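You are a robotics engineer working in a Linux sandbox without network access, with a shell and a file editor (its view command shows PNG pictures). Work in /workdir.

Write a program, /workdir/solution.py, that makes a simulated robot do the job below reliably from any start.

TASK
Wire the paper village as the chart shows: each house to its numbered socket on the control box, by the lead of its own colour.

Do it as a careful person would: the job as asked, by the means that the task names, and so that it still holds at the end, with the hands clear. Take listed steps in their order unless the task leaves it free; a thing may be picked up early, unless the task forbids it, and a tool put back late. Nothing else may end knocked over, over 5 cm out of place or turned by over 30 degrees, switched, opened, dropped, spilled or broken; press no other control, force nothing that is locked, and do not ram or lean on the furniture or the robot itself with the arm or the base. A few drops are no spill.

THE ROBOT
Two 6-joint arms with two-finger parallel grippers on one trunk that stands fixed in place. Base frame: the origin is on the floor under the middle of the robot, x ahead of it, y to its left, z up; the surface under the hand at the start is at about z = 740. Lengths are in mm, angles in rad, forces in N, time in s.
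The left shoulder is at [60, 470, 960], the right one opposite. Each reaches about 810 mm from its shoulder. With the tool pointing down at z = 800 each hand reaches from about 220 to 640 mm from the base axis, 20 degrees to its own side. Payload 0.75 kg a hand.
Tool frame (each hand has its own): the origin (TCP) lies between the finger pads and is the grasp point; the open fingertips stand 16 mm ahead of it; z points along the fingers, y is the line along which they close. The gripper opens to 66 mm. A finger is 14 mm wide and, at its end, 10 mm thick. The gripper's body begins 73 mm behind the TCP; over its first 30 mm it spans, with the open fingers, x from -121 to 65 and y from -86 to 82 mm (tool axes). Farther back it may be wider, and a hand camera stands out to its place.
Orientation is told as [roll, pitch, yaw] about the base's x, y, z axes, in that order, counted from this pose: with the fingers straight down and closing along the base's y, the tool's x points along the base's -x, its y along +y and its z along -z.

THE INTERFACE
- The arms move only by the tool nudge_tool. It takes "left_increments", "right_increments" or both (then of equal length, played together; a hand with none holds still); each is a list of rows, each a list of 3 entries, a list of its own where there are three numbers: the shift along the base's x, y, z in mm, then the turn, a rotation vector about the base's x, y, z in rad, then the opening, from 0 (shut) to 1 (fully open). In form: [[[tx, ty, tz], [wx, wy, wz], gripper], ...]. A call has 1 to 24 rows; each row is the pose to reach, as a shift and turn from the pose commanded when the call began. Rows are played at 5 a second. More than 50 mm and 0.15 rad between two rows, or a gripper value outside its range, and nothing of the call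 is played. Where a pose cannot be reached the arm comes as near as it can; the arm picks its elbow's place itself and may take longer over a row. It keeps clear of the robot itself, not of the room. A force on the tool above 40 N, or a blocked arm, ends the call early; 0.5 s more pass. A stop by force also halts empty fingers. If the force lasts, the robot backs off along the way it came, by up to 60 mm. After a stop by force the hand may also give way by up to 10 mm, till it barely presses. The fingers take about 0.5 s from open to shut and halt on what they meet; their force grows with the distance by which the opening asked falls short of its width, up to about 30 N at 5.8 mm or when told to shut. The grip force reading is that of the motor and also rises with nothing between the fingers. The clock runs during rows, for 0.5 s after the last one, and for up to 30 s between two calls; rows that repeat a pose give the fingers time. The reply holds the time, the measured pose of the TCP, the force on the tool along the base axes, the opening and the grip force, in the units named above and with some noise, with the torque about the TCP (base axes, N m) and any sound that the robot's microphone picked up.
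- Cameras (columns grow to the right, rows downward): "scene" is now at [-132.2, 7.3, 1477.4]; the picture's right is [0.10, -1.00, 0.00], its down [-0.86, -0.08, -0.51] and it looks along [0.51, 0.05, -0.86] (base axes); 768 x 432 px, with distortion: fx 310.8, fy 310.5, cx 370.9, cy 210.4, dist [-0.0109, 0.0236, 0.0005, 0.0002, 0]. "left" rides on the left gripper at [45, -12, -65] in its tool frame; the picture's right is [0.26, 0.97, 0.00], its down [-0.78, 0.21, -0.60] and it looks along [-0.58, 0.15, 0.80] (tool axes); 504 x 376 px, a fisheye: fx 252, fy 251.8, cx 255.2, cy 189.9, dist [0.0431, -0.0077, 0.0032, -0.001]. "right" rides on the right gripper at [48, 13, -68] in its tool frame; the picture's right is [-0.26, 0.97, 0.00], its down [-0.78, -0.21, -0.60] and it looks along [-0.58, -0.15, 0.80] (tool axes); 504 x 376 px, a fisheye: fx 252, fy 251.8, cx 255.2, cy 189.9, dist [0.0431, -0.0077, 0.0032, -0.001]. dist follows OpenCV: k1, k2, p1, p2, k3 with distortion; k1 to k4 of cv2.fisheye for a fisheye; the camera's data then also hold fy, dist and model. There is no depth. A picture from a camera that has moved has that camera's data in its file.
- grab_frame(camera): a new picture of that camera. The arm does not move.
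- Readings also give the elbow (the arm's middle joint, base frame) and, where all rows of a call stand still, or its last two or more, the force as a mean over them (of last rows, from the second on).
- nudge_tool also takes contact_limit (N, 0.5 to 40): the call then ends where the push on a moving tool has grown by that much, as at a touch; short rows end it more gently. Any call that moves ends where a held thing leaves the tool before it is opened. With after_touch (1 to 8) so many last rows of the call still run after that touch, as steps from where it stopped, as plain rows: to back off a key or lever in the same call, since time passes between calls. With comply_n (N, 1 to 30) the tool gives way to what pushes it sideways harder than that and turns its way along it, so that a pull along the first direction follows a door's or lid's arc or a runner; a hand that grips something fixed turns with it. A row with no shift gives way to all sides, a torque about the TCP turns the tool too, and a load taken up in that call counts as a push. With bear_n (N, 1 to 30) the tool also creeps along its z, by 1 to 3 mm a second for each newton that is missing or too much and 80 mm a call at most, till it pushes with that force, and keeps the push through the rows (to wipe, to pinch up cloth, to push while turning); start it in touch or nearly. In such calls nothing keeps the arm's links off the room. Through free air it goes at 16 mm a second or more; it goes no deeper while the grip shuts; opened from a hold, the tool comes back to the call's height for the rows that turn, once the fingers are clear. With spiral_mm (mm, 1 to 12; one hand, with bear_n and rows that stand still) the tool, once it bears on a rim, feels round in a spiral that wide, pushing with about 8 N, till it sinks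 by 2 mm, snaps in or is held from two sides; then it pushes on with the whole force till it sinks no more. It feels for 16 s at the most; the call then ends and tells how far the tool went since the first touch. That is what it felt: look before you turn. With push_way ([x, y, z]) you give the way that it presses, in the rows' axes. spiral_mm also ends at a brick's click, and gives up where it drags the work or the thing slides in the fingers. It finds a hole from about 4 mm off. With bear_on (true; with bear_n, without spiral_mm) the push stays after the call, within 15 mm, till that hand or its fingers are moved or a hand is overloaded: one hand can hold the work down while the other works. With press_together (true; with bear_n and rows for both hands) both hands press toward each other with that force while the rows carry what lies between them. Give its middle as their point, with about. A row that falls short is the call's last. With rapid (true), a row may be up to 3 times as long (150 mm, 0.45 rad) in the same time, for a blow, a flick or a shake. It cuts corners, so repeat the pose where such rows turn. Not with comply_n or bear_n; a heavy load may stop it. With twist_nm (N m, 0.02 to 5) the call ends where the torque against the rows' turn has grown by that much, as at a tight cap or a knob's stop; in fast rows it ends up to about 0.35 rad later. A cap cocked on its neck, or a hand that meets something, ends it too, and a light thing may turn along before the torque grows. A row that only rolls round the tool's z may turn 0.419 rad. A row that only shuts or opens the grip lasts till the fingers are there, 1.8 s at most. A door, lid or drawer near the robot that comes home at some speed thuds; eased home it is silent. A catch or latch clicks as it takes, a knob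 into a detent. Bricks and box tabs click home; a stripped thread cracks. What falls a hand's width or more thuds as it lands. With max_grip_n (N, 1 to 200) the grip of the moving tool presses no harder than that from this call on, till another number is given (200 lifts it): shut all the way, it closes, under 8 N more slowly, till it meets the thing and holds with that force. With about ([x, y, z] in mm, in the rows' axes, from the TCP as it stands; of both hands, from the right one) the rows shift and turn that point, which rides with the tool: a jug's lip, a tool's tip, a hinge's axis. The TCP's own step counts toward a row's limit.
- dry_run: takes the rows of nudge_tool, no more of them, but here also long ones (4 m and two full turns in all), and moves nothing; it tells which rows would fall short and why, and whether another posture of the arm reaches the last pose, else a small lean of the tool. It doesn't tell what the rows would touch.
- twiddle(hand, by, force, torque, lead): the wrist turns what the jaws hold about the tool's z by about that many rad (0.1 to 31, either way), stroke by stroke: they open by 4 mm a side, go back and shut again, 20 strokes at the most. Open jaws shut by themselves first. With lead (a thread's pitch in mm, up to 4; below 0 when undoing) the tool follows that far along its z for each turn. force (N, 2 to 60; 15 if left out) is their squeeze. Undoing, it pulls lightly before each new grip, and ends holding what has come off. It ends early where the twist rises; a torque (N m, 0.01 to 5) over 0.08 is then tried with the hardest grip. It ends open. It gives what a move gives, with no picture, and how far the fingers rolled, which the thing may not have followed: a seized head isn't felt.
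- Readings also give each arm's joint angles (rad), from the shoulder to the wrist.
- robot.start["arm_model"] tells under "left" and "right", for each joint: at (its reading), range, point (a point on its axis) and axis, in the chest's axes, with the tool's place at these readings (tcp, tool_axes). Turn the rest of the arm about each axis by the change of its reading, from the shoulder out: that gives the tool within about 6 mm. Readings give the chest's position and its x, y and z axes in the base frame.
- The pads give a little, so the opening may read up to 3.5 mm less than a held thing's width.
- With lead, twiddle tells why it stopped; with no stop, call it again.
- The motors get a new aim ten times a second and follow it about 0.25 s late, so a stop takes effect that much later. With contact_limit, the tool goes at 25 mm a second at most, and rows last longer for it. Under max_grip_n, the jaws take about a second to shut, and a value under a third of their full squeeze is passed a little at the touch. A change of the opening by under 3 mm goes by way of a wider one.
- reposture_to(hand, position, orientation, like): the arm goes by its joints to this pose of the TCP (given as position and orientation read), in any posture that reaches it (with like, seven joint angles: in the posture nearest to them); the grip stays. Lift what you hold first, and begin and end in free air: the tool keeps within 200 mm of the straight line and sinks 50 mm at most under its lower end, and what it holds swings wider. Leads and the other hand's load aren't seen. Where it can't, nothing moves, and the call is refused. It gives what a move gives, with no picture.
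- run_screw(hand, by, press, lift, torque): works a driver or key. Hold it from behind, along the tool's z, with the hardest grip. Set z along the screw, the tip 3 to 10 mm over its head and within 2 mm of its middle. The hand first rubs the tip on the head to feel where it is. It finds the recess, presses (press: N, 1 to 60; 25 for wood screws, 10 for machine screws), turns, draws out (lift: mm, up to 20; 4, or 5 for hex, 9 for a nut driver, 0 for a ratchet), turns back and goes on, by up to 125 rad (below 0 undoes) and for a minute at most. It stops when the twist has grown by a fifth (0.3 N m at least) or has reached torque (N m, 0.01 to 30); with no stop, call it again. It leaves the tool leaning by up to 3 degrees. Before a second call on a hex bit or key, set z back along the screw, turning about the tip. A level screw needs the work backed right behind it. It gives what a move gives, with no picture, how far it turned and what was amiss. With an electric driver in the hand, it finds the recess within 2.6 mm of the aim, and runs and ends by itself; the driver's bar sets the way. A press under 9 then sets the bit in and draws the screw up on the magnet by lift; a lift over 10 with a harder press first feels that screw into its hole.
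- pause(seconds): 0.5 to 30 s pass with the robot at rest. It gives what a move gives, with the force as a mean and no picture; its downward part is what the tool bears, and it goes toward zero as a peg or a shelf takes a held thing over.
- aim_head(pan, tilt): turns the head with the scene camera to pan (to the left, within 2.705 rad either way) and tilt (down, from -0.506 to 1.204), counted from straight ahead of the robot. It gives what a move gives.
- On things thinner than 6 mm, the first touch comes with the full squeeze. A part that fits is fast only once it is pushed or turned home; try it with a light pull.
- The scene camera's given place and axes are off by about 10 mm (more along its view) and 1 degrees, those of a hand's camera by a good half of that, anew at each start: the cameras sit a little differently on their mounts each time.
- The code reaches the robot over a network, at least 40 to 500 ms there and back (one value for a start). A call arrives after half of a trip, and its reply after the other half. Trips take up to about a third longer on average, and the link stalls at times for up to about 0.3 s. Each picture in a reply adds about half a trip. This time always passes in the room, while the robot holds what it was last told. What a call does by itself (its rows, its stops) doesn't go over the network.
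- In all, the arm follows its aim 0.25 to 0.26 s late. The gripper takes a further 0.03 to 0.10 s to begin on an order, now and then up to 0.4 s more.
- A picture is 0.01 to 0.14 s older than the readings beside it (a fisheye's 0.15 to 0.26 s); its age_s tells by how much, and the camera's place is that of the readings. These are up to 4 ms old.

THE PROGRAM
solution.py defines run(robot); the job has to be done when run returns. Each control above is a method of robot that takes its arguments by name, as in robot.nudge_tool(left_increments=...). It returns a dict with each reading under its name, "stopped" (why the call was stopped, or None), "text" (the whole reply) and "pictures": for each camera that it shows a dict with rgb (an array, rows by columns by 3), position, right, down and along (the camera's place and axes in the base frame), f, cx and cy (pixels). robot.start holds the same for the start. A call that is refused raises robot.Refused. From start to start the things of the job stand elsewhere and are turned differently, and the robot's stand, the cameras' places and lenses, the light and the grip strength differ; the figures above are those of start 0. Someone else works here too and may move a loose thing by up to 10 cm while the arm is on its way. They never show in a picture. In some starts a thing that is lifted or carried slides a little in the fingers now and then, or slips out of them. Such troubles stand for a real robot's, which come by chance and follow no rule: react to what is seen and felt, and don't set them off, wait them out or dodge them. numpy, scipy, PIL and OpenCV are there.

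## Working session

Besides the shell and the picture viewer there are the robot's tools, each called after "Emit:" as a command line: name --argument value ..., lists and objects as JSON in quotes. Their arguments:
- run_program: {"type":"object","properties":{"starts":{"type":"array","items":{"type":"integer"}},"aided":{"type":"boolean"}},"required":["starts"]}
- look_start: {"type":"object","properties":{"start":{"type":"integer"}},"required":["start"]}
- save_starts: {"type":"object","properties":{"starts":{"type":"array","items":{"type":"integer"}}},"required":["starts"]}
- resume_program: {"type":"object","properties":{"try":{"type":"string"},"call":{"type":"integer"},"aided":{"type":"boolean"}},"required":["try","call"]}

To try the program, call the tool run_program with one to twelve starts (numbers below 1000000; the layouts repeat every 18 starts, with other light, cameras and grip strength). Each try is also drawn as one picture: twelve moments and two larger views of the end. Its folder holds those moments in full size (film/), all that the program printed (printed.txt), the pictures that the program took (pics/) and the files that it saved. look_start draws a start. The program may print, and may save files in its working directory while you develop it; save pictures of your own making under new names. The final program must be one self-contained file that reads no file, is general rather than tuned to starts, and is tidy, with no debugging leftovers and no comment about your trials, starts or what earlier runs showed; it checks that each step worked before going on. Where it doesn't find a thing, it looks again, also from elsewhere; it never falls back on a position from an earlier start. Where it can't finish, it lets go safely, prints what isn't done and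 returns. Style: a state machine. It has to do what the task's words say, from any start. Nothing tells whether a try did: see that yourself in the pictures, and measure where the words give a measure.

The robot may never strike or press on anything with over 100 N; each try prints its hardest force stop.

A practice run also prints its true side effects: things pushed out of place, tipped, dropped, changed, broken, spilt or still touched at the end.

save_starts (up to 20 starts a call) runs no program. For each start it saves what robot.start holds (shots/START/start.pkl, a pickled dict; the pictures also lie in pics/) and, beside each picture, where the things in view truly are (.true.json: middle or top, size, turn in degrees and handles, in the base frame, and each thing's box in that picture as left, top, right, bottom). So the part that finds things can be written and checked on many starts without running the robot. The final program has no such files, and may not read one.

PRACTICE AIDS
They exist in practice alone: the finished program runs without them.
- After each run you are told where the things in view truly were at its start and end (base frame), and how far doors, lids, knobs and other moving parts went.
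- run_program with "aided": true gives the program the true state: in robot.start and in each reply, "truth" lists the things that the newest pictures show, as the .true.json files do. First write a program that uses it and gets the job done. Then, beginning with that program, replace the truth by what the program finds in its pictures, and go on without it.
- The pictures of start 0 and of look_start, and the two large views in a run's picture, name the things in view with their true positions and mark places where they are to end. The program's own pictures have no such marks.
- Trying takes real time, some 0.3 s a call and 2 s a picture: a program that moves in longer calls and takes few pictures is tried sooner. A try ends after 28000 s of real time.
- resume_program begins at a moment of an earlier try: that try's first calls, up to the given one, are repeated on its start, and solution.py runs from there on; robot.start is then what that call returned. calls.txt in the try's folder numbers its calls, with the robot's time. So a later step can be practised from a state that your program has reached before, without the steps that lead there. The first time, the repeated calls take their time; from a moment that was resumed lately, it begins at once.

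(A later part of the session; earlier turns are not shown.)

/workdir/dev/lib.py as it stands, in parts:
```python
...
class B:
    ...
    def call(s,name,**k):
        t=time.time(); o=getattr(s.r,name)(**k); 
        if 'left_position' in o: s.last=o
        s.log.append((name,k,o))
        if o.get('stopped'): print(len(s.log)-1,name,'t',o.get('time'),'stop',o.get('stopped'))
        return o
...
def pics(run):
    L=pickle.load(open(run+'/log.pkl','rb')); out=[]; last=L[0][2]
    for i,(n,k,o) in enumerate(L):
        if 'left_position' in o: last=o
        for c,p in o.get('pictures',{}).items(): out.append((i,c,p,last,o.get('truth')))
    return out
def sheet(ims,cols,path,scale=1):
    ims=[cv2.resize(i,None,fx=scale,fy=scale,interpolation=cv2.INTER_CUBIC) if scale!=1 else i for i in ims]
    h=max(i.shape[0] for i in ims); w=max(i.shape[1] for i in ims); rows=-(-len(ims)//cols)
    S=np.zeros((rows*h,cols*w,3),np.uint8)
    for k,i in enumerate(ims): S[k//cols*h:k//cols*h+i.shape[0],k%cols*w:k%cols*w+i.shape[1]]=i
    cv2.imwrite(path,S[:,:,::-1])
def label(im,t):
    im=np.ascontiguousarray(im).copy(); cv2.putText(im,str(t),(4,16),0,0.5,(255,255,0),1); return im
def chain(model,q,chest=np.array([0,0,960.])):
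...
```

```bash
cd /workdir/dev; cat > sh1.py <<'E'
from lib import *
ims=[]
for s in (2,7,15,16):
    S=pickle.load(open(f'/workdir/shots/{s}/start.pkl','rb'))
    for c in ('left','right'): ims.append(label(S['pictures'][c]['rgb'][::-1,::-1],f'{s} {c}'))
sheet(ims,4,'v/a.png')
E
python sh1.py; cat holes0.py; cat ba0.py
```

```text
import sys; sys.path.insert(0,'dev')
from lib import *
from scipy import ndimage as ni
def holes(rgb):
    g=rgb.astype(np.float32).min(2); mx=rgb.astype(np.float32).mean(2)
    bg=cv2.morphologyEx(mx,cv2.MORPH_CLOSE,cv2.getStructuringElement(cv2.MORPH_ELLIPSE,(21,21)))
    m=(mx<0.55*bg)&(bg>90)
    n,l,st,ce=cv2.connectedComponentsWithStats(m.astype(np.uint8))
    out=[]
    for i in range(1,n):
        x,y,w,h,a=st[i]
        if a<8 or a>250 or max(w,h)>1.9*min(w,h) or a<0.62*w*h: continue
        out.append((ce[i][0],ce[i][1],a))
    return out
if __name__=='__main__':
    P=pics('runs/004_start0')
    for i,c,p,l,t in P:
        if c=='scene' or i==0: continue
        C=Cam(p); o=[]
        for u,v,a in holes(p['rgb']):
            r=C.ray([u,v]); X=C.p+r*(490-C.p[0])/r[0]
            if 740<X[2]<790: o.append('(%.0f,%.0f a%d y%.0f z%.0f)'%(u,v,a,X[1],X[2]))
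        print(i,c,' '.join(o))
import sys; sys.path.insert(0,'dev')
from lib import *
from holes0 import holes
from scipy import ndimage as ni
from scipy.optimize import least_squares
COL=['red','yellow','blue','green','pink']
def cmask(rgb):
    hsv=cv2.cvtColor(rgb.astype(np.float32)/255,cv2.COLOR_RGB2HSV); h,s,v=hsv[...,0],hsv[...,1],hsv[...,2]
    ok=v>0.2
    return {'red':ok&((h<14)|(h>348))&(s>0.5),'yellow':ok&(h>36)&(h<60)&(s>0.58),'blue':ok&(h>200)&(h<235)&(s>0.4),'green':ok&(h>100)&(h<160)&(s>0.35),'pink':(v>0.4)&(h>320)&(h<354)&(s>0.18)&(s<0.5)}
def feats(rgb):
    F=[('hole',u,v,a) for u,v,a in holes(rgb)]
    for c,m in cmask(rgb).items():
        hl=ni.binary_fill_holes(m)&~m
        l,n=ni.label(hl)
        for i in range(1,n+1):
            y,x=np.nonzero(l==i)
            if len(x)>25: F.append((c+'win',x.mean(),y.mean(),len(x)))
        dt=cv2.distanceTransform(m.astype(np.uint8),cv2.DIST_L2,5)
        l,n=ni.label(m)
        for i in range(1,n+1):
            mm=l==i; r=dt[mm].max()
            if r<2.5 or r>16: continue
            core=mm&(dt>0.72*r); l2,n2=ni.label(core)
            for j in range(1,n2+1):
                y,x=np.nonzero(l2==j); F.append((c+'blob',x.mean(),y.mean(),r))
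    return F
if __name__=='__main__':
    P=[q for q in pics('runs/004_start0') if q[1]!='scene' and q[0]>0]
    FF=[feats(q[2]['rgb']) for q in P]
    pickle.dump(FF,open('dev/ff.pkl','wb'))
    for (i,c,p,l,t),F in list(zip(P,FF)):
        if i not in (5,7,9,11,13,19,30,32,34,36,44): continue
        C=Cam(p); o=[]
        for n,u,v,a in F:
            if 'win' in n:
                r=C.ray([u,v]); X=C.p+r*(498-C.p[0])/r[0]; o.append('%s(a%d y%.0f z%.0f)'%(n,a,X[1],X[2]))
            if 'blob' in n:
                r=C.ray([u,v]); X=C.p+r*(640-C.p[0])/r[0]
                if 780<X[2]<860 and a<8: o.append('%s(r%.1f y%.0f z%.0f)'%(n,a,X[1],X[2]))
        print(i,c,' '.join(o))
```

View /workdir/dev/v/a.png

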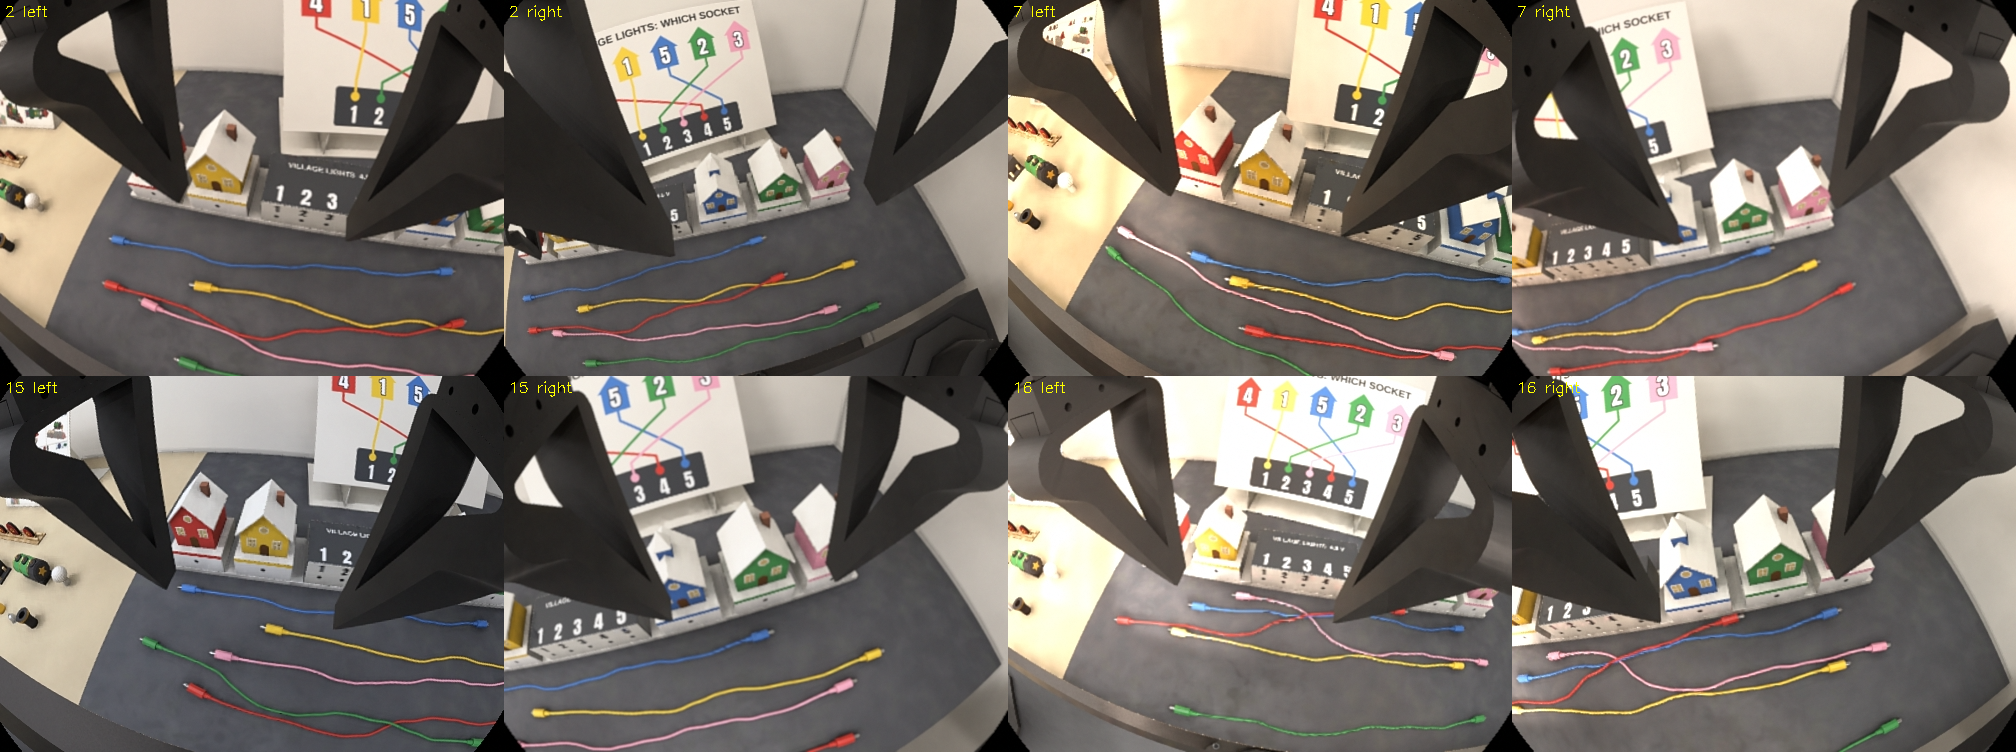

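```bash
cd /workdir/dev; cat > sh2.py <<'E'
from lib import *
P=[q for q in pics(sys.argv[1]) if q[0]>0]
sel=[int(a) for a in sys.argv[3:]]
ims=[label(p['rgb'][::-1,::-1],f'{i} {c}') for i,c,p,l,t in P if not sel or i in sel]
sheet(ims,int(sys.argv[2]),'/workdir/dev/v/a.png',1.3 if len(ims)<=6 else 1)
E
python sh2.py ../runs/010_start0 3
```

```text
(no output)
```

View /workdir/dev/v/a.png

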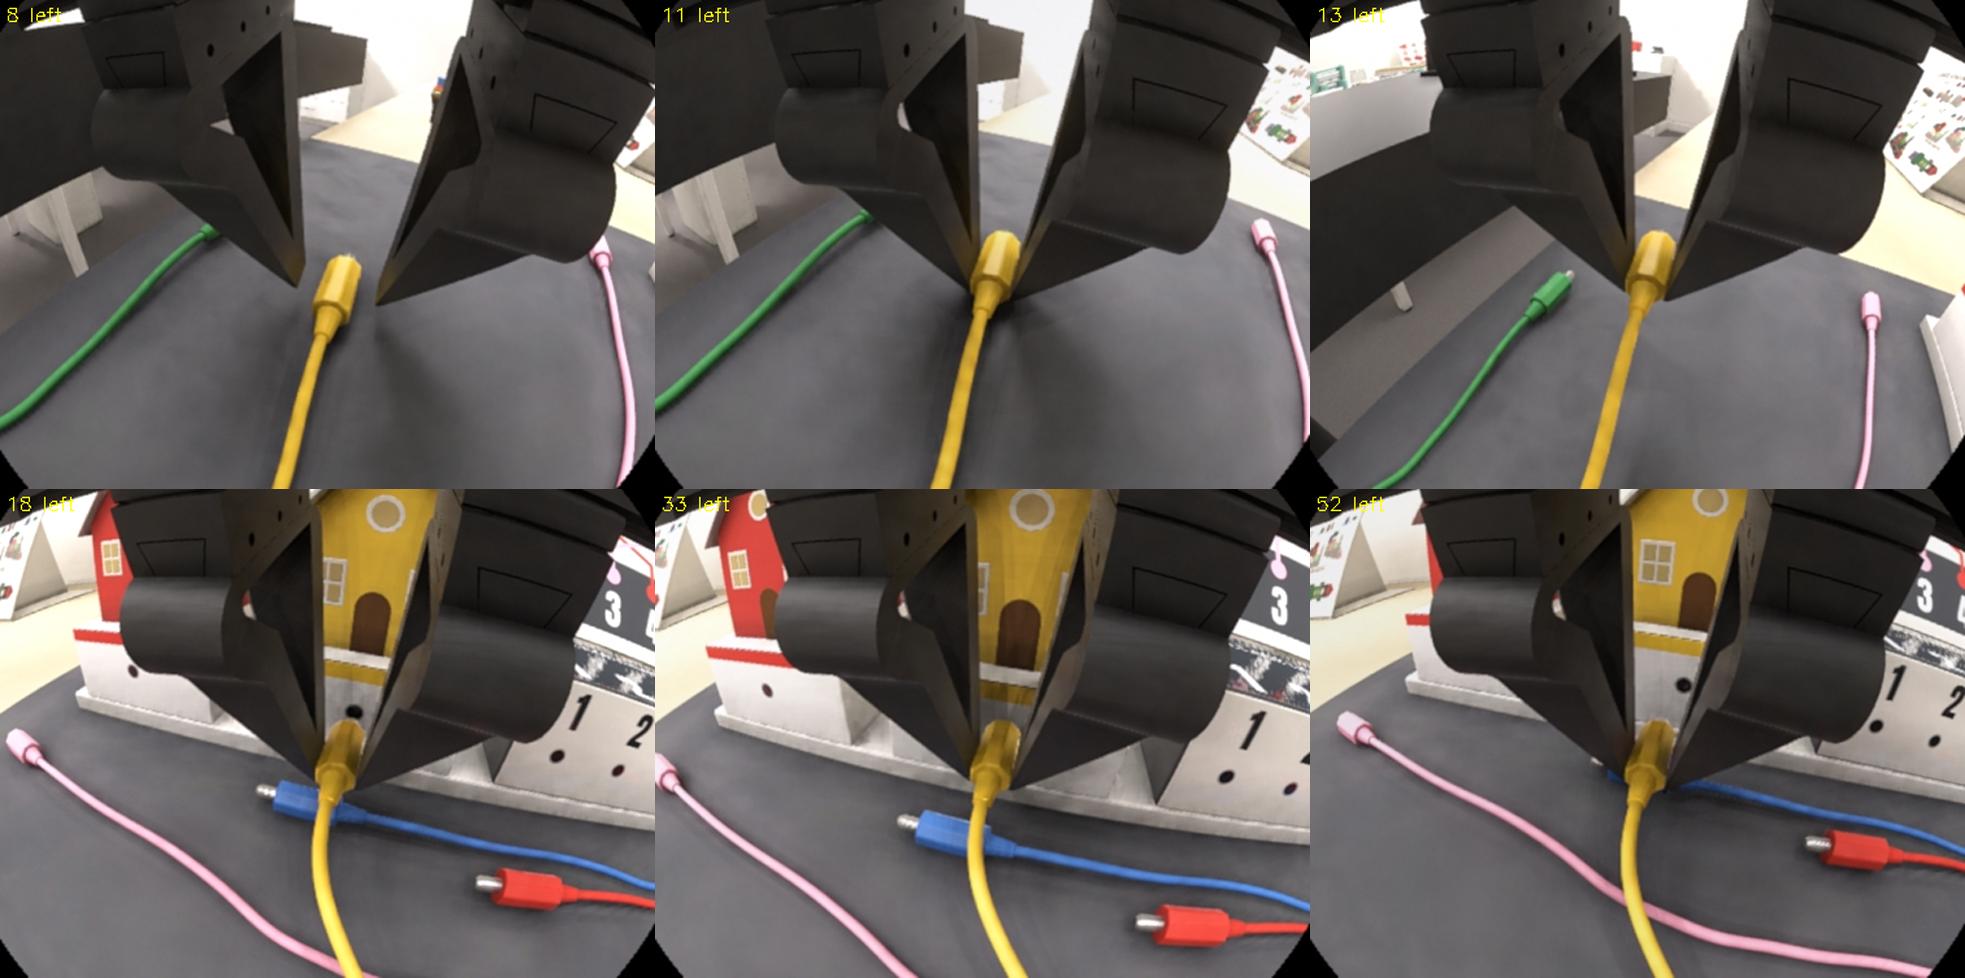

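```bash
mkdir -p /workdir/dev/parts; cd /workdir/dev; cat > parts/p1_base.py <<'E'
import cv2
import numpy as np
from scipy import ndimage
from scipy.optimize import least_squares, linear_sum_assignment
from scipy.spatial.transform import Rotation

SIDES = ("left", "right")
UP = np.array([0.0, 0.0, 1.0])
FINGERS_DOWN = np.diag([-1.0, 1.0, -1.0])
JOINTS = [0, 1, 3, 4, 5, 6]
GRASP = np.array([0.0, 0.0, 11.0])


# ---------------------------------------------------------------- geometry

def unit(v):
    return v / np.linalg.norm(v, axis=-1, keepdims=True)


def turn(vector):
    return Rotation.from_rotvec(vector).as_matrix()


def turn_about(axis, angles):
    return turn(np.multiply.outer(angles, axis))


def apply(matrix, vector):
    return (matrix @ vector[..., None])[..., 0]


def transposed(matrix):
    return np.swapaxes(matrix, -1, -2)


def wrap(angle):
    return (angle + np.pi) % (2 * np.pi) - np.pi


def angle_about(axis, a, b):
    return np.arctan2(np.cross(a, b) @ axis, (a * b).sum(-1) - (a @ axis) * (b @ axis))


def heading(yaw):
    return np.stack([np.cos(yaw), np.sin(yaw), np.zeros_like(yaw)], -1)


def frame_of(pose):
    """TCP and tool axes of a pose.

    A pose is [x, y, z, yaw, lean, roll]: the point between the fingertips that a plug's axis runs through, the
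    heading of that axis, the lean of the fingers toward the pin, and their roll about the axis.
    """
    pose = np.asarray(pose, float)
    axes = Rotation.from_euler("ZXY", pose[..., [3, 5, 4]] * [1, 1, -1]).as_matrix() @ FINGERS_DOWN
    return pose[..., :3] - axes @ GRASP, axes


def pose_of(tcp, axes):
    yaw, roll, pitch = Rotation.from_matrix(axes @ FINGERS_DOWN).as_euler("ZXY")
    return np.r_[tcp + axes @ GRASP, yaw, -pitch, roll]


def shifted(pose, shift):
    return pose + np.r_[shift, 0.0, 0.0, 0.0]


class Chain:
    """Kinematics of one arm, for one posture or for many at once."""

    def __init__(self, model, chest):
        self.at = np.array(model["at"])[JOINTS]
        self.range = np.array(model["range"])[JOINTS]
        self.points = np.array(model["point"])[JOINTS] + chest
        self.axes = unit(np.array(model["axis"])[JOINTS])
        self.tcp = np.array(model["tcp"]) + chest
        self.tool = Rotation.from_matrix(np.array(model["tool_axes"]).T).as_matrix()

    def forward(self, joints):
        rotation, shift = np.eye(3), np.zeros(3)
        for j, (point, axis) in enumerate(zip(self.points, self.axes)):
            step = turn_about(axis, joints[..., j] - self.at[j])
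            shift = shift + apply(rotation, point - step @ point)
            rotation = rotation @ step
        return rotation @ self.tcp + shift, rotation @ self.tool

    def inverse(self, tcp, tool):
        """Joint angles with the elbow up and the wrist unflipped, and the reach left over in mm."""
        axis = self.axes
        shoulder, elbow, wrist = self.points[[1, 2, 4]]
        upper, fore = elbow - shoulder, wrist - elbow
        whole = tool @ self.tool.T
        goal = tcp + whole @ (wrist - self.tcp) - shoulder
        span, a, b = np.linalg.norm(goal, axis=-1), np.linalg.norm(upper), np.linalg.norm(fore)
        bend = angle_about(axis[2], upper, fore)
        d0 = angle_about(axis[0], upper + fore, goal)
        d2 = np.sign(bend) * np.arccos(np.clip((span**2 - a * a - b * b) / (2 * a * b), -1, 1)) - bend
        d1 = angle_about(axis[1], upper + turn_about(axis[2], d2) @ fore, apply(turn_about(axis[0], -d0), goal))
        rest = transposed(turn_about(axis[0], d0) @ turn_about(axis[1], d1) @ turn_about(axis[2], d2)) @ whole
        kink = angle_about(axis[4], axis[3], axis[5])
        d4 = np.sign(kink) * np.arccos(np.clip(rest @ axis[5] @ axis[3], -1, 1)) - kink
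        d3 = angle_about(axis[3], turn_about(axis[4], d4) @ axis[5], rest @ axis[5])
        rest = transposed(turn_about(axis[3], d3) @ turn_about(axis[4], d4)) @ rest
        d5 = angle_about(axis[5], axis[4], rest @ axis[4])
        return wrap(self.at + np.stack([d0, d1, d2, d3, d4, d5], -1)), a + b - span


class Lens:
    """A fisheye camera's mapping between rays and pixels."""

    def __init__(self, picture):
        self.focal = np.array([picture["f"], picture["fy"]])
        self.centre = np.array([picture["cx"], picture["cy"]])
        self.series = np.r_[picture["dist"][3::-1], 1.0]

    def pixels(self, rays):
        radius = np.hypot(rays[..., 0], rays[..., 1]) + 1e-9
        angle = np.arctan2(radius, rays[..., 2])
        scale = angle * np.polyval(self.series, np.minimum(angle, 1.3) ** 2) / radius
        return rays[..., :2] * scale[..., None] * self.focal + self.centre

    def rays(self, pixels):
        plane = (np.asarray(pixels, float) - self.centre) / self.focal
        angle = radius = np.linalg.norm(plane, axis=-1, keepdims=True) + 1e-9
        for _ in range(6):
            angle = radius / np.polyval(self.series, angle**2)
        return np.concatenate([plane / radius * np.sin(angle), np.cos(angle)], -1)
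E
cat > rec.py <<'E'
import pickle,numpy as np
class Rec:
    """Development wrapper: logs every call."""
    def __init__(s,r): s._r=r; s.start=r.start; s.Refused=r.Refused; s.log=[('start',{},r.start)]
    def __getattr__(s,n):
        f=getattr(s._r,n)
        def g(**k):
            try: o=f(**k)
            except s.Refused as e:
                s.log.append((n,k,{'refused':str(e)})); raise
            s.log.append((n,k,o)); return o
        return g
    def save(s): pickle.dump(s.log,open('log.pkl','wb'))
E
cat > t1.py <<'E'
import pickle,sys; sys.path.insert(0,'parts')
from p1_base import *
np.set_printoptions(suppress=True,precision=3,linewidth=200)
for f in ('../runs/010_start0/log.pkl','../runs/004_start0/log.pkl'):
  L=pickle.load(open(f,'rb')); S=L[0][2]
  for h in SIDES:
    c=Chain(S['arm_model'][h],np.array([0,0,960.])); E=[];P=[]
    for n,k,o in L:
        if h+'_position' not in o: continue
        p=np.array(o[h+'_position']); R=Rotation.from_euler('xyz',o[h+'_orientation']).as_matrix()@FINGERS_DOWN
        q,m=c.inverse(p,R); E.append(q-np.array(o[h+'_joint angles'])[JOINTS]); p2,R2=c.forward(q); P.append(np.r_[p2-p,Rotation.from_matrix(R2@R.T).as_rotvec()*1e3])
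    print(h,np.abs(E).max(0),np.mean(E,0),np.abs(P).max(0))
print(S['arm_model']['right']['range'],S['arm_model']['right']['axis'])
q=np.random.rand(5,6)+0.2; print(c.inverse(*c.forward(q))[0]-q)
P=np.array([1,2,3,.3,.2,.1]); print(pose_of(*frame_of(P)))
for s in range(18):
    S=pickle.load(open(f'../shots/{s}/start.pkl','rb')); print(s,np.array(S['arm_model']['left']['point'])[1],np.array(S['chest axes']).ravel()[[1,2,5]],S['left_gripper_width'],S['right_gripper_width'],[S['pictures']['left'].get(k) for k in('f','fy','cx','cy','dist')])
E
python t1.py
```

```text
left [0.002 0.002 0.002 0.003 0.003 0.004] [ 0.  0. -0.  0. -0. -0.] [0.039 0.025 0.007 0.    0.    0.   ]
right [0.002 0.001 0.002 0.001 0.002 0.002] [ 0.    -0.    -0.     0.001 -0.     0.   ] [0.024 0.018 0.    0.    0.    0.   ]
left [0.001 0.006 0.013 0.003 0.008 0.004] [-0.  0. -0.  0.  0. -0.] [0.019 0.014 0.01  0.    0.    0.   ]
right [0.004 0.002 0.002 0.008 0.003 0.008] [-0.001 -0.     0.     0.001 -0.001 -0.001] [0.139 0.036 0.073 0.    0.    0.   ]
[[-3.05433, 3.05433], [-1.81514, 1.22173], [0.0, 0.0], [0.03491, 3.10669], [-3.05433, 3.05433], [-1.8326, 2.19911], [-3.05433, 3.05433]] [[0.0, 0.0, 1.0], [-0.6535, 0.7569, 0.0], [0.0, 0.0, 0.0], [-0.6535, 0.7569, 0.0], [0.7567, 0.6534, 0.0236], [-0.6536, 0.7569, 0.0018], [-0.0156, -0.0111, -0.9998]]
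[[-0.    -0.    -0.     0.     0.     0.   ]
 [-0.    -0.    -0.     0.     0.    -0.   ]
 [ 0.    -0.     0.    -0.     0.     0.   ]
 [-0.     0.    -0.001 -0.     0.     0.   ]
 [-0.     0.    -0.     0.     0.    -0.   ]]
[1.  2.  3.  0.3 0.2 0.1]
0 [ 60. 470.   0.] [-0.  0.  0.] 66.0 65.5 [252.0, 251.8, 255.2, 189.9, array([ 0.043, -0.008,  0.003, -0.001])]
1 [ 60. 470.   0.] [-0.  0.  0.] 66.2 65.9 [252.0, 251.8, 255.2, 189.9, array([ 0.043, -0.008,  0.003, -0.001])]
2 [ 60. 470.   0.] [-0.  0.  0.] 66.1 66.2 [252.0, 251.8, 255.2, 189.9, array([ 0.043, -0.008,  0.003, -0.001])]
3 [ 60. 470.   0.] [0. 0. 0.] 66.0 65.9 [252.0, 251.8, 255.2, 189.9, array([ 0.043, -0.008,  0.003, -0.001])]
4 [ 60. 470.   0.] [-0.  0.  0.] 66.1 66.0 [252.0, 251.8, 255.2, 189.9, array([ 0.043, -0.008,  0.003, -0.001])]
5 [ 60. 470.   0.] [0. 0. 0.] 66.1 66.2 [252.0, 251.8, 255.2, 189.9, array([ 0.043, -0.008,  0.003, -0.001])]
6 [ 60. 470.   0.] [0. 0. 0.] 66.0 65.8 [252.0, 251.8, 255.2, 189.9, array([ 0.043, -0.008,  0.003, -0.001])]
7 [ 60. 470.   0.] [-0.  0.  0.] 66.2 65.8 [252.0, 251.8, 255.2, 189.9, array([ 0.043, -0.008,  0.003, -0.001])]
8 [ 60. 470.   0.] [-0.  0.  0.] 65.8 66.1 [252.0, 251.8, 255.2, 189.9, array([ 0.043, -0.008,  0.003, -0.001])]
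9 [ 60. 470.   0.] [-0.  0.  0.] 66.0 65.9 [252.0, 251.8, 255.2, 189.9, array([ 0.043, -0.008,  0.003, -0.001])]
10 [ 60. 470.   0.] [0. 0. 0.] 66.0 66.2 [252.0, 251.8, 255.2, 189.9, array([ 0.043, -0.008,  0.003, -0.001])]
11 [ 60. 470.   0.] [0. 0. 0.] 66.1 65.9 [252.0, 251.8, 255.2, 189.9, array([ 0.043, -0.008,  0.003, -0.001])]
12 [ 60. 470.   0.] [-0.  0.  0.] 66.1 65.8 [252.0, 251.8, 255.2, 189.9, array([ 0.043, -0.008,  0.003, -0.001])]
13 [ 60. 470.   0.] [0. 0. 0.] 66.3 66.0 [252.0, 251.8, 255.2, 189.9, array([ 0.043, -0.008,  0.003, -0.001])]
14 [ 60. 470.   0.] [-0.  0.  0.] 66.0 66.0 [252.0, 251.8, 255.2, 189.9, array([ 0.043, -0.008,  0.003, -0.001])]
15 [ 60. 470.   0.] [0. 0. 0.] 66.1 65.9 [252.0, 251.8, 255.2, 189.9, array([ 0.043, -0.008,  0.003, -0.001])]
16 [ 60. 470.   0.] [-0.  0.  0.] 66.0 65.9 [252.0, 251.8, 255.2, 189.9, array([ 0.043, -0.008,  0.003, -0.001])]
17 [ 60. 470.   0.] [-0.  0.  0.] 66.1 66.1 [252.0, 251.8, 255.2, 189.9, array([ 0.043, -0.008,  0.003, -0.001])]
```

```bash
cd /workdir/dev; cat > parts/p2_arm.py <<'E'


# ---------------------------------------------------------------- the arms

JOINT_PLAY = np.array([5.5, 11.5, 7.0, 2.0, 2.5, 4.5]) / 1000


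def picture_frame(picture):
    axes = np.array([picture["right"], picture["down"], picture["along"]], float).T
    return np.array(picture["position"], float), Rotation.from_matrix(axes).as_matrix()


def route(poses, step):
    """Poses along straight lines through the given ones, a row apart."""
    path = []
    for a, b in zip(poses, poses[1:]):
        count = int(np.ceil(max(np.linalg.norm((b - a)[:3]) / step, np.abs(b - a)[3:].sum() / 0.12, 1)))
        path.extend(np.linspace(a, b, count + 1)[1:])
    return np.array(path)


class Arm:
    """One arm: its readings, and the corrections that lead from them to the true hand and camera."""

    def __init__(self, side, start):
        self.side = side
        self.sign = 1.0 if side == "left" else -1.0
        self.chain = Chain(start["arm_model"][side], np.array(start["chest position"]))
        self.lens = Lens(start["pictures"][side])
        self.errors = np.zeros(12)
        self.lag = np.zeros(6)
        self.grip = 1.0
        self.read(start)
        tcp, tool = self.chain.forward(self.joints)
        place, axes = picture_frame(start["pictures"][side])
        self.mount_place, self.mount_axes = (place - tcp) @ tool, tool.T @ axes

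    def read(self, reply):
        tool = Rotation.from_euler("xyz", reply[self.side + "_orientation"]).as_matrix() @ FINGERS_DOWN
        self.joints = self.chain.inverse(np.array(reply[self.side + "_position"]), tool)[0]
        self.width = reply[self.side + "_gripper_width"]

    def joints_of_picture(self, picture):
        place, axes = picture_frame(picture)
        tool = axes @ self.mount_axes.T
        return self.chain.inverse(place - tool @ self.mount_place, tool)[0]

    def mount(self, errors):
        """The camera's place and axes in the tool frame. Errors are six joint offsets, a shift and a turn."""
        return self.mount_place + errors[6:9], turn(errors[9:12]) @ self.mount_axes

    def camera(self, joints, errors):
        tcp, tool = self.chain.forward(joints + errors[:6])
        place, axes = self.mount(errors)
        return tcp + tool @ place, tool @ axes

    def unwound(self, pose, joints):
        """The pose with the heading that lies within the travel of the last joint."""
        near = self.sign * (joints[5] - joints[0])
        return np.r_[pose[:3], near + wrap(pose[3] - near), pose[4:]]

    def pose(self):
        return self.unwound(pose_of(*self.chain.forward(self.joints + self.errors[:6])), self.joints)

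    def solve(self, poses):
        """Joint readings for true poses, and the reach left over."""
        joints, spare = self.chain.inverse(*frame_of(poses))
        return joints - self.errors[:6], spare

    def rows(self, path):
        """Rows along the path; each joint is led by the play that its friction takes up."""
        commands = [self.joints + self.lag]
        before = self.joints
        for joints in self.solve(path)[0]:
            self.lag = np.clip(self.lag + 6 * (joints - before), -JOINT_PLAY, JOINT_PLAY)
            commands.append(joints + self.lag)
            before = joints
        tcp, tool = self.chain.forward(np.array(commands))
        turns = Rotation.from_matrix(tool[1:] @ tool[0].T).as_rotvec()
        return [[(p - tcp[0]).tolist(), w.tolist(), self.grip] for p, w in zip(tcp[1:], turns)]
E
cat > ../solution.py <<'E'
import sys; sys.path.insert(0,'/workdir/dev')
from rec import Rec
for f in ('p1_base','p2_arm'): exec(open(f'/workdir/dev/parts/{f}.py').read())
def P(x,y,z,*a): return np.r_[x,y,z,np.radians(a)]
def run(robot):
    r=Rec(robot); A={s:Arm(s,r.start) for s in SIDES}
    for goals in [(P(350,110,1020,0,35,0),P(350,-230,1020,0,35,0)),(P(330,220,960,0,-5,0),P(330,-160,960,0,-5,0)),(P(330,40,960,0,-5,0),P(330,-370,960,0,-5,0)),
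        (P(390,200,850,-25,25,0),P(390,-330,850,25,25,0)),(P(390,70,850,30,20,-15),P(390,-210,850,-30,20,15)),(P(350,150,850,65,20,15),P(350,-300,850,-65,20,-15))]:
        paths=[route([A[s].pose(),g],35) for s,g in zip(SIDES,goals)]; n=max(map(len,paths))+1
        paths=[np.vstack([p]+[p[-1]]*(n-len(p))) for p in paths]
        o=r.nudge_tool(**{s+'_increments':A[s].rows(p) for s,p in zip(SIDES,paths)})
        for s in SIDES: A[s].read(o); r.grab_frame(camera=s)
        e=[np.round((A[s].pose()-g)*[1,1,1,57,57,57],1).tolist() for s,g in zip(SIDES,goals)]
        if np.abs(e).max()>12 or o['stopped']: print(n,e,o['stopped'])
    r.save()
E
```

```text
(no output)
```

Emit:
run_program --starts '[0,15]' --aided true

```text
start 0: the program ran to its end; ended at 20 s after 18 calls; force stops 0; side effects: none; picture: runs/013_start0/film.png
truly, at the start (base frame, mm): green lead middle [228.0, -10.0, 743.0]; green plug middle [230.0, 253.0, 746.0], turned 0.0 degrees; green plug middle [226.0, -273.0, 746.0], turned 0.0 degrees; red lead middle [382.0, -164.0, 743.0]; red plug middle [422.0, 94.0, 746.0], turned -1.0 degrees; red plug middle [331.0, -421.0, 746.0], turned -11.0 degrees; pink lead middle [370.0, 73.0, 743.0]; pink plug middle [421.0, 330.0, 747.0], turned -9.0 degrees; pink plug middle [316.0, -182.0, 746.0], turned -2.0 degrees; yellow lead middle [323.0, -30.0, 743.0]; yellow plug middle [292.0, 229.0, 746.0], turned 10.0 degrees; yellow plug middle [372.0, -288.0, 746.0], turned 6.0 degrees; blue lead middle [432.0, -84.0, 743.0]; blue plug middle [443.0, 179.0, 746.0], turned -1.0 degrees; blue plug middle [421.0, -346.0, 746.0], turned -2.0 degrees; wiring chart middle [683.0, -10.0, 903.0], turned -91.0 degrees
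truly, at the end (base frame, mm): green lead middle [228.0, -10.0, 743.0]; green plug middle [230.0, 253.0, 746.0], turned 0.0 degrees; green plug middle [226.0, -273.0, 746.0], turned 0.0 degrees; red lead middle [382.0, -164.0, 743.0]; red plug middle [422.0, 94.0, 746.0], turned -1.0 degrees; red plug middle [331.0, -421.0, 746.0], turned -11.0 degrees; pink lead middle [370.0, 73.0, 743.0]; pink plug middle [421.0, 330.0, 747.0], turned -9.0 degrees; pink plug middle [316.0, -182.0, 746.0], turned -2.0 degrees; yellow lead middle [323.0, -30.0, 743.0]; yellow plug middle [292.0, 229.0, 746.0], turned 10.0 degrees; yellow plug middle [372.0, -288.0, 746.0], turned 6.0 degrees; blue lead middle [432.0, -84.0, 743.0]; blue plug middle [443.0, 179.0, 746.0], turned -1.0 degrees; blue plug middle [421.0, -346.0, 746.0], turned -2.0 degrees; wiring chart middle [683.0, -10.0, 903.0], turned -91.0 degrees

start 15: the program ran to its end; ended at 24 s after 18 calls; force stops 0; side effects: none; picture: runs/013_start15/film.png
truly, at the start (base frame, mm): green lead middle [326.0, 12.0, 743.0]; green plug middle [377.0, 266.0, 746.0], turned -8.0 degrees; green plug middle [277.0, -244.0, 746.0], turned -11.0 degrees; red lead middle [311.0, -84.0, 743.0]; red plug middle [327.0, 176.0, 746.0], turned -13.0 degrees; red plug middle [299.0, -344.0, 746.0], turned -7.0 degrees; pink lead middle [377.0, -110.0, 743.0]; pink plug middle [384.0, 153.0, 746.0], turned -1.0 degrees; pink plug middle [369.0, -373.0, 746.0], turned -1.0 degrees; yellow lead middle [414.0, -173.0, 743.0]; yellow plug middle [436.0, 89.0, 746.0], turned -5.0 degrees; yellow plug middle [392.0, -435.0, 746.0], turned -5.0 degrees; blue lead middle [481.0, -26.0, 743.0]; blue plug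 middle [482.0, 237.0, 746.0], turned 0.0 degrees; blue plug middle [480.0, -289.0, 746.0], turned 0.0 degrees; wiring chart middle [827.0, -154.0, 903.0], turned -88.0 degrees
truly, at the end (base frame, mm): green lead middle [326.0, 12.0, 743.0]; green plug middle [377.0, 266.0, 746.0], turned -8.0 degrees; green plug middle [277.0, -244.0, 746.0], turned -11.0 degrees; red lead middle [311.0, -84.0, 743.0]; red plug middle [327.0, 176.0, 746.0], turned -13.0 degrees; red plug middle [299.0, -344.0, 746.0], turned -7.0 degrees; pink lead middle [377.0, -110.0, 743.0]; pink plug middle [384.0, 153.0, 746.0], turned -1.0 degrees; pink plug middle [369.0, -373.0, 746.0], turned -1.0 degrees; yellow lead middle [414.0, -173.0, 743.0]; yellow plug middle [436.0, 89.0, 746.0], turned -5.0 degrees; yellow plug middle [392.0, -435.0, 746.0], turned -5.0 degrees; blue lead middle [481.0, -26.0, 743.0]; blue plug middle [482.0, 237.0, 746.0], turned 0.0 degrees; blue plug middle [480.0, -289.0, 746.0], turned 0.0 degrees; smoke puff middle [445.0, 505.0, 764.0], turned -90.0 degrees
```

```bash
cd /workdir/dev; python sh2.py ../runs/013_start15 4; ls -la --time-style=full-iso ../runs/013_start*/log.pkl ../runs/013_start*/solution.py
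```

```text
-rw-r--r-- 1 agent agent 9036390 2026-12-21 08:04:51.163937049 +0000 ../runs/013_start0/log.pkl
-rw-r--r-- 1 agent agent    1076 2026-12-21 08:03:54.855733539 +0000 ../runs/013_start0/solution.py
-rw-r--r-- 1 agent agent 9034732 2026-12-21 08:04:52.251937086 +0000 ../runs/013_start15/log.pkl
-rw-r--r-- 1 agent agent    1076 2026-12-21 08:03:54.134565465 +0000 ../runs/013_start15/solution.py
```

View /workdir/dev/v/a.png

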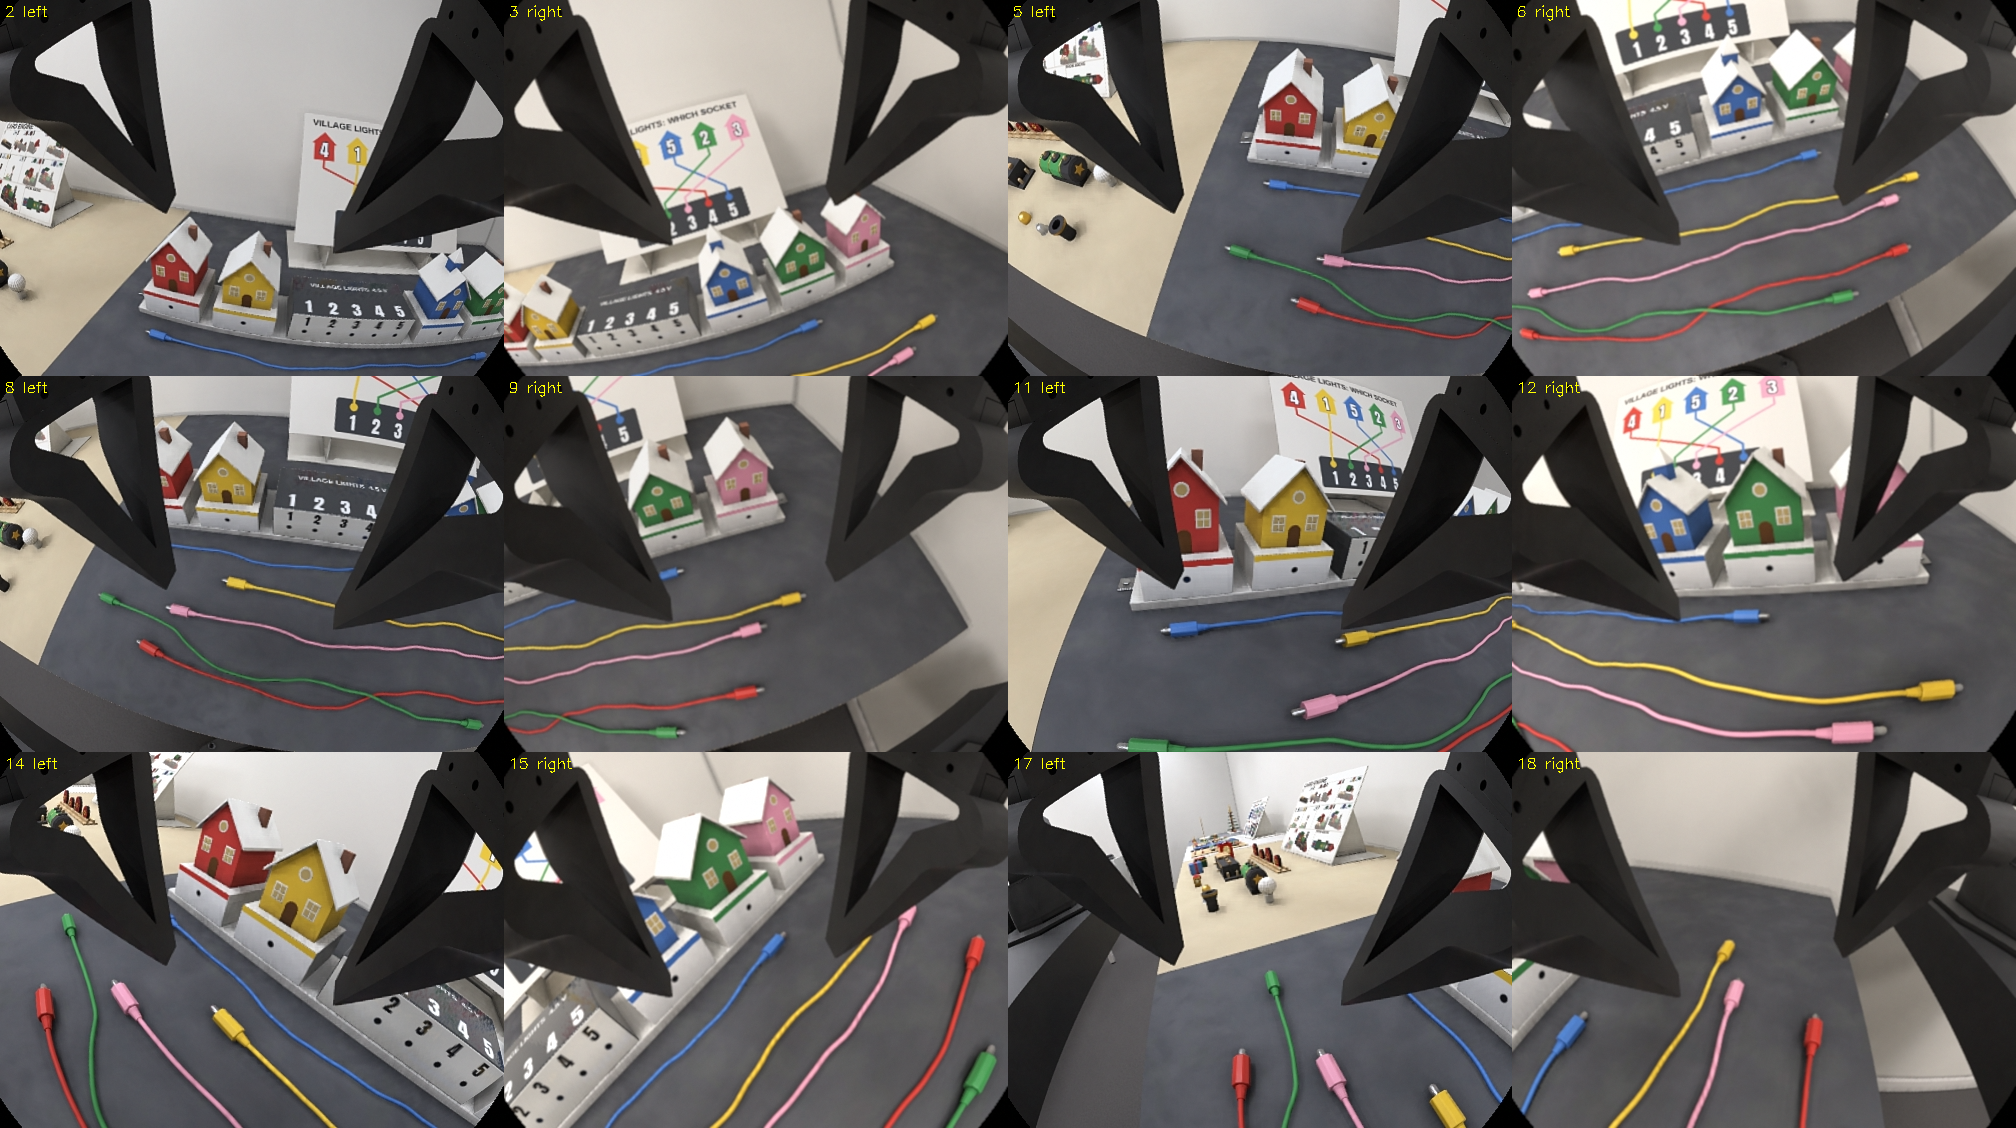

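```bash
cd /workdir/dev; python sh2.py ../runs/013_start0 4
```

```text
(no output)
```

View /workdir/dev/v/a.png

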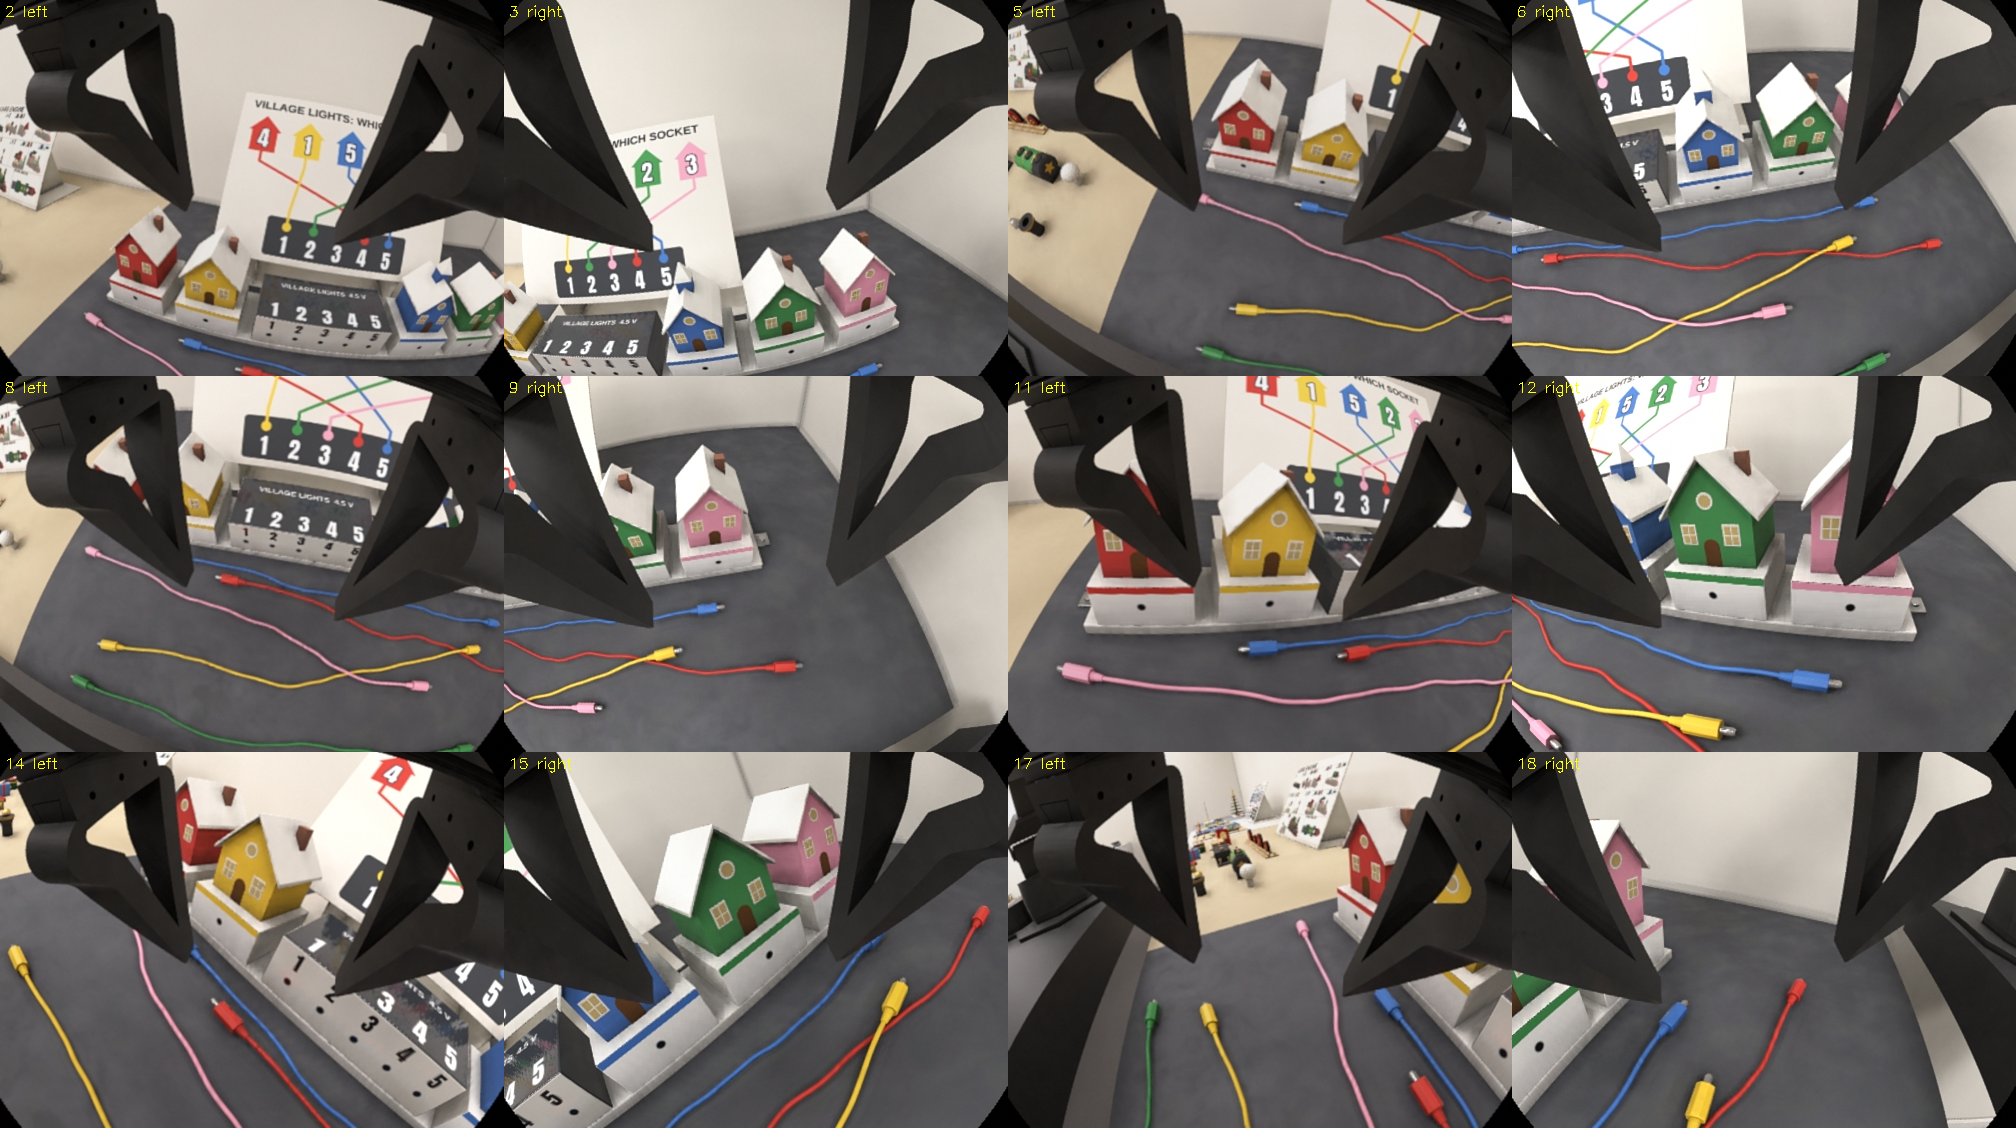

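```bash
cd /workdir/dev; cat > ../solution.py <<'E'
import sys; sys.path.insert(0,'/workdir/dev')
from rec import Rec
for f in ('p1_base','p2_arm'): exec(open(f'/workdir/dev/parts/{f}.py').read())
def P(x,y,z,*a): return np.r_[x,y,z,np.radians(a)]
def run(robot):
    r=Rec(robot); A={s:Arm(s,r.start) for s in SIDES}; ch=[]
    def go(*goals):
        paths=[route([A[s].pose(),g],35) for s,g in zip(SIDES,goals)]; n=max(map(len,paths))+1
        paths=[np.vstack([p]+[p[-1]]*(n-len(p))) for p in paths]
        o=r.nudge_tool(**{s+'_increments':A[s].rows(p) for s,p in zip(SIDES,paths)})
        for s in SIDES: A[s].read(o); ch.extend(t for t in r.grab_frame(camera=s)['truth'] if 'wiring' in t['name'])
        e=[np.round((A[s].pose()-g)*[1,1,1,57,57,57],1).tolist() for s,g in zip(SIDES,goals)]
        if np.abs(e).max()>14 or o['stopped']: print(n,e,o['stopped'])
    go(P(390,110,890,0,50,0),P(390,-250,890,0,50,0))
    c=ch[0]['centre']; t=np.tan(np.radians(ch[0]['yaw']+90))
    def V(u,y,z,*a): return P(c[0]-212-t*(y-c[1])-u,y,z,*a)
    go(V(85,170,850,-20,35,0),V(85,-340,850,20,35,0))
    go(V(85,70,850,30,25,-15),V(85,-230,850,-30,25,15))
    go(V(95,130,830,60,25,-20),V(95,-330,830,-60,25,20))
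    go(P(320,230,960,0,-10,0),P(320,-160,960,0,-10,0))
    go(P(320,30,960,0,-10,0),P(320,-380,960,0,-10,0))
    r.save()
E
```

```text
(no output)
```

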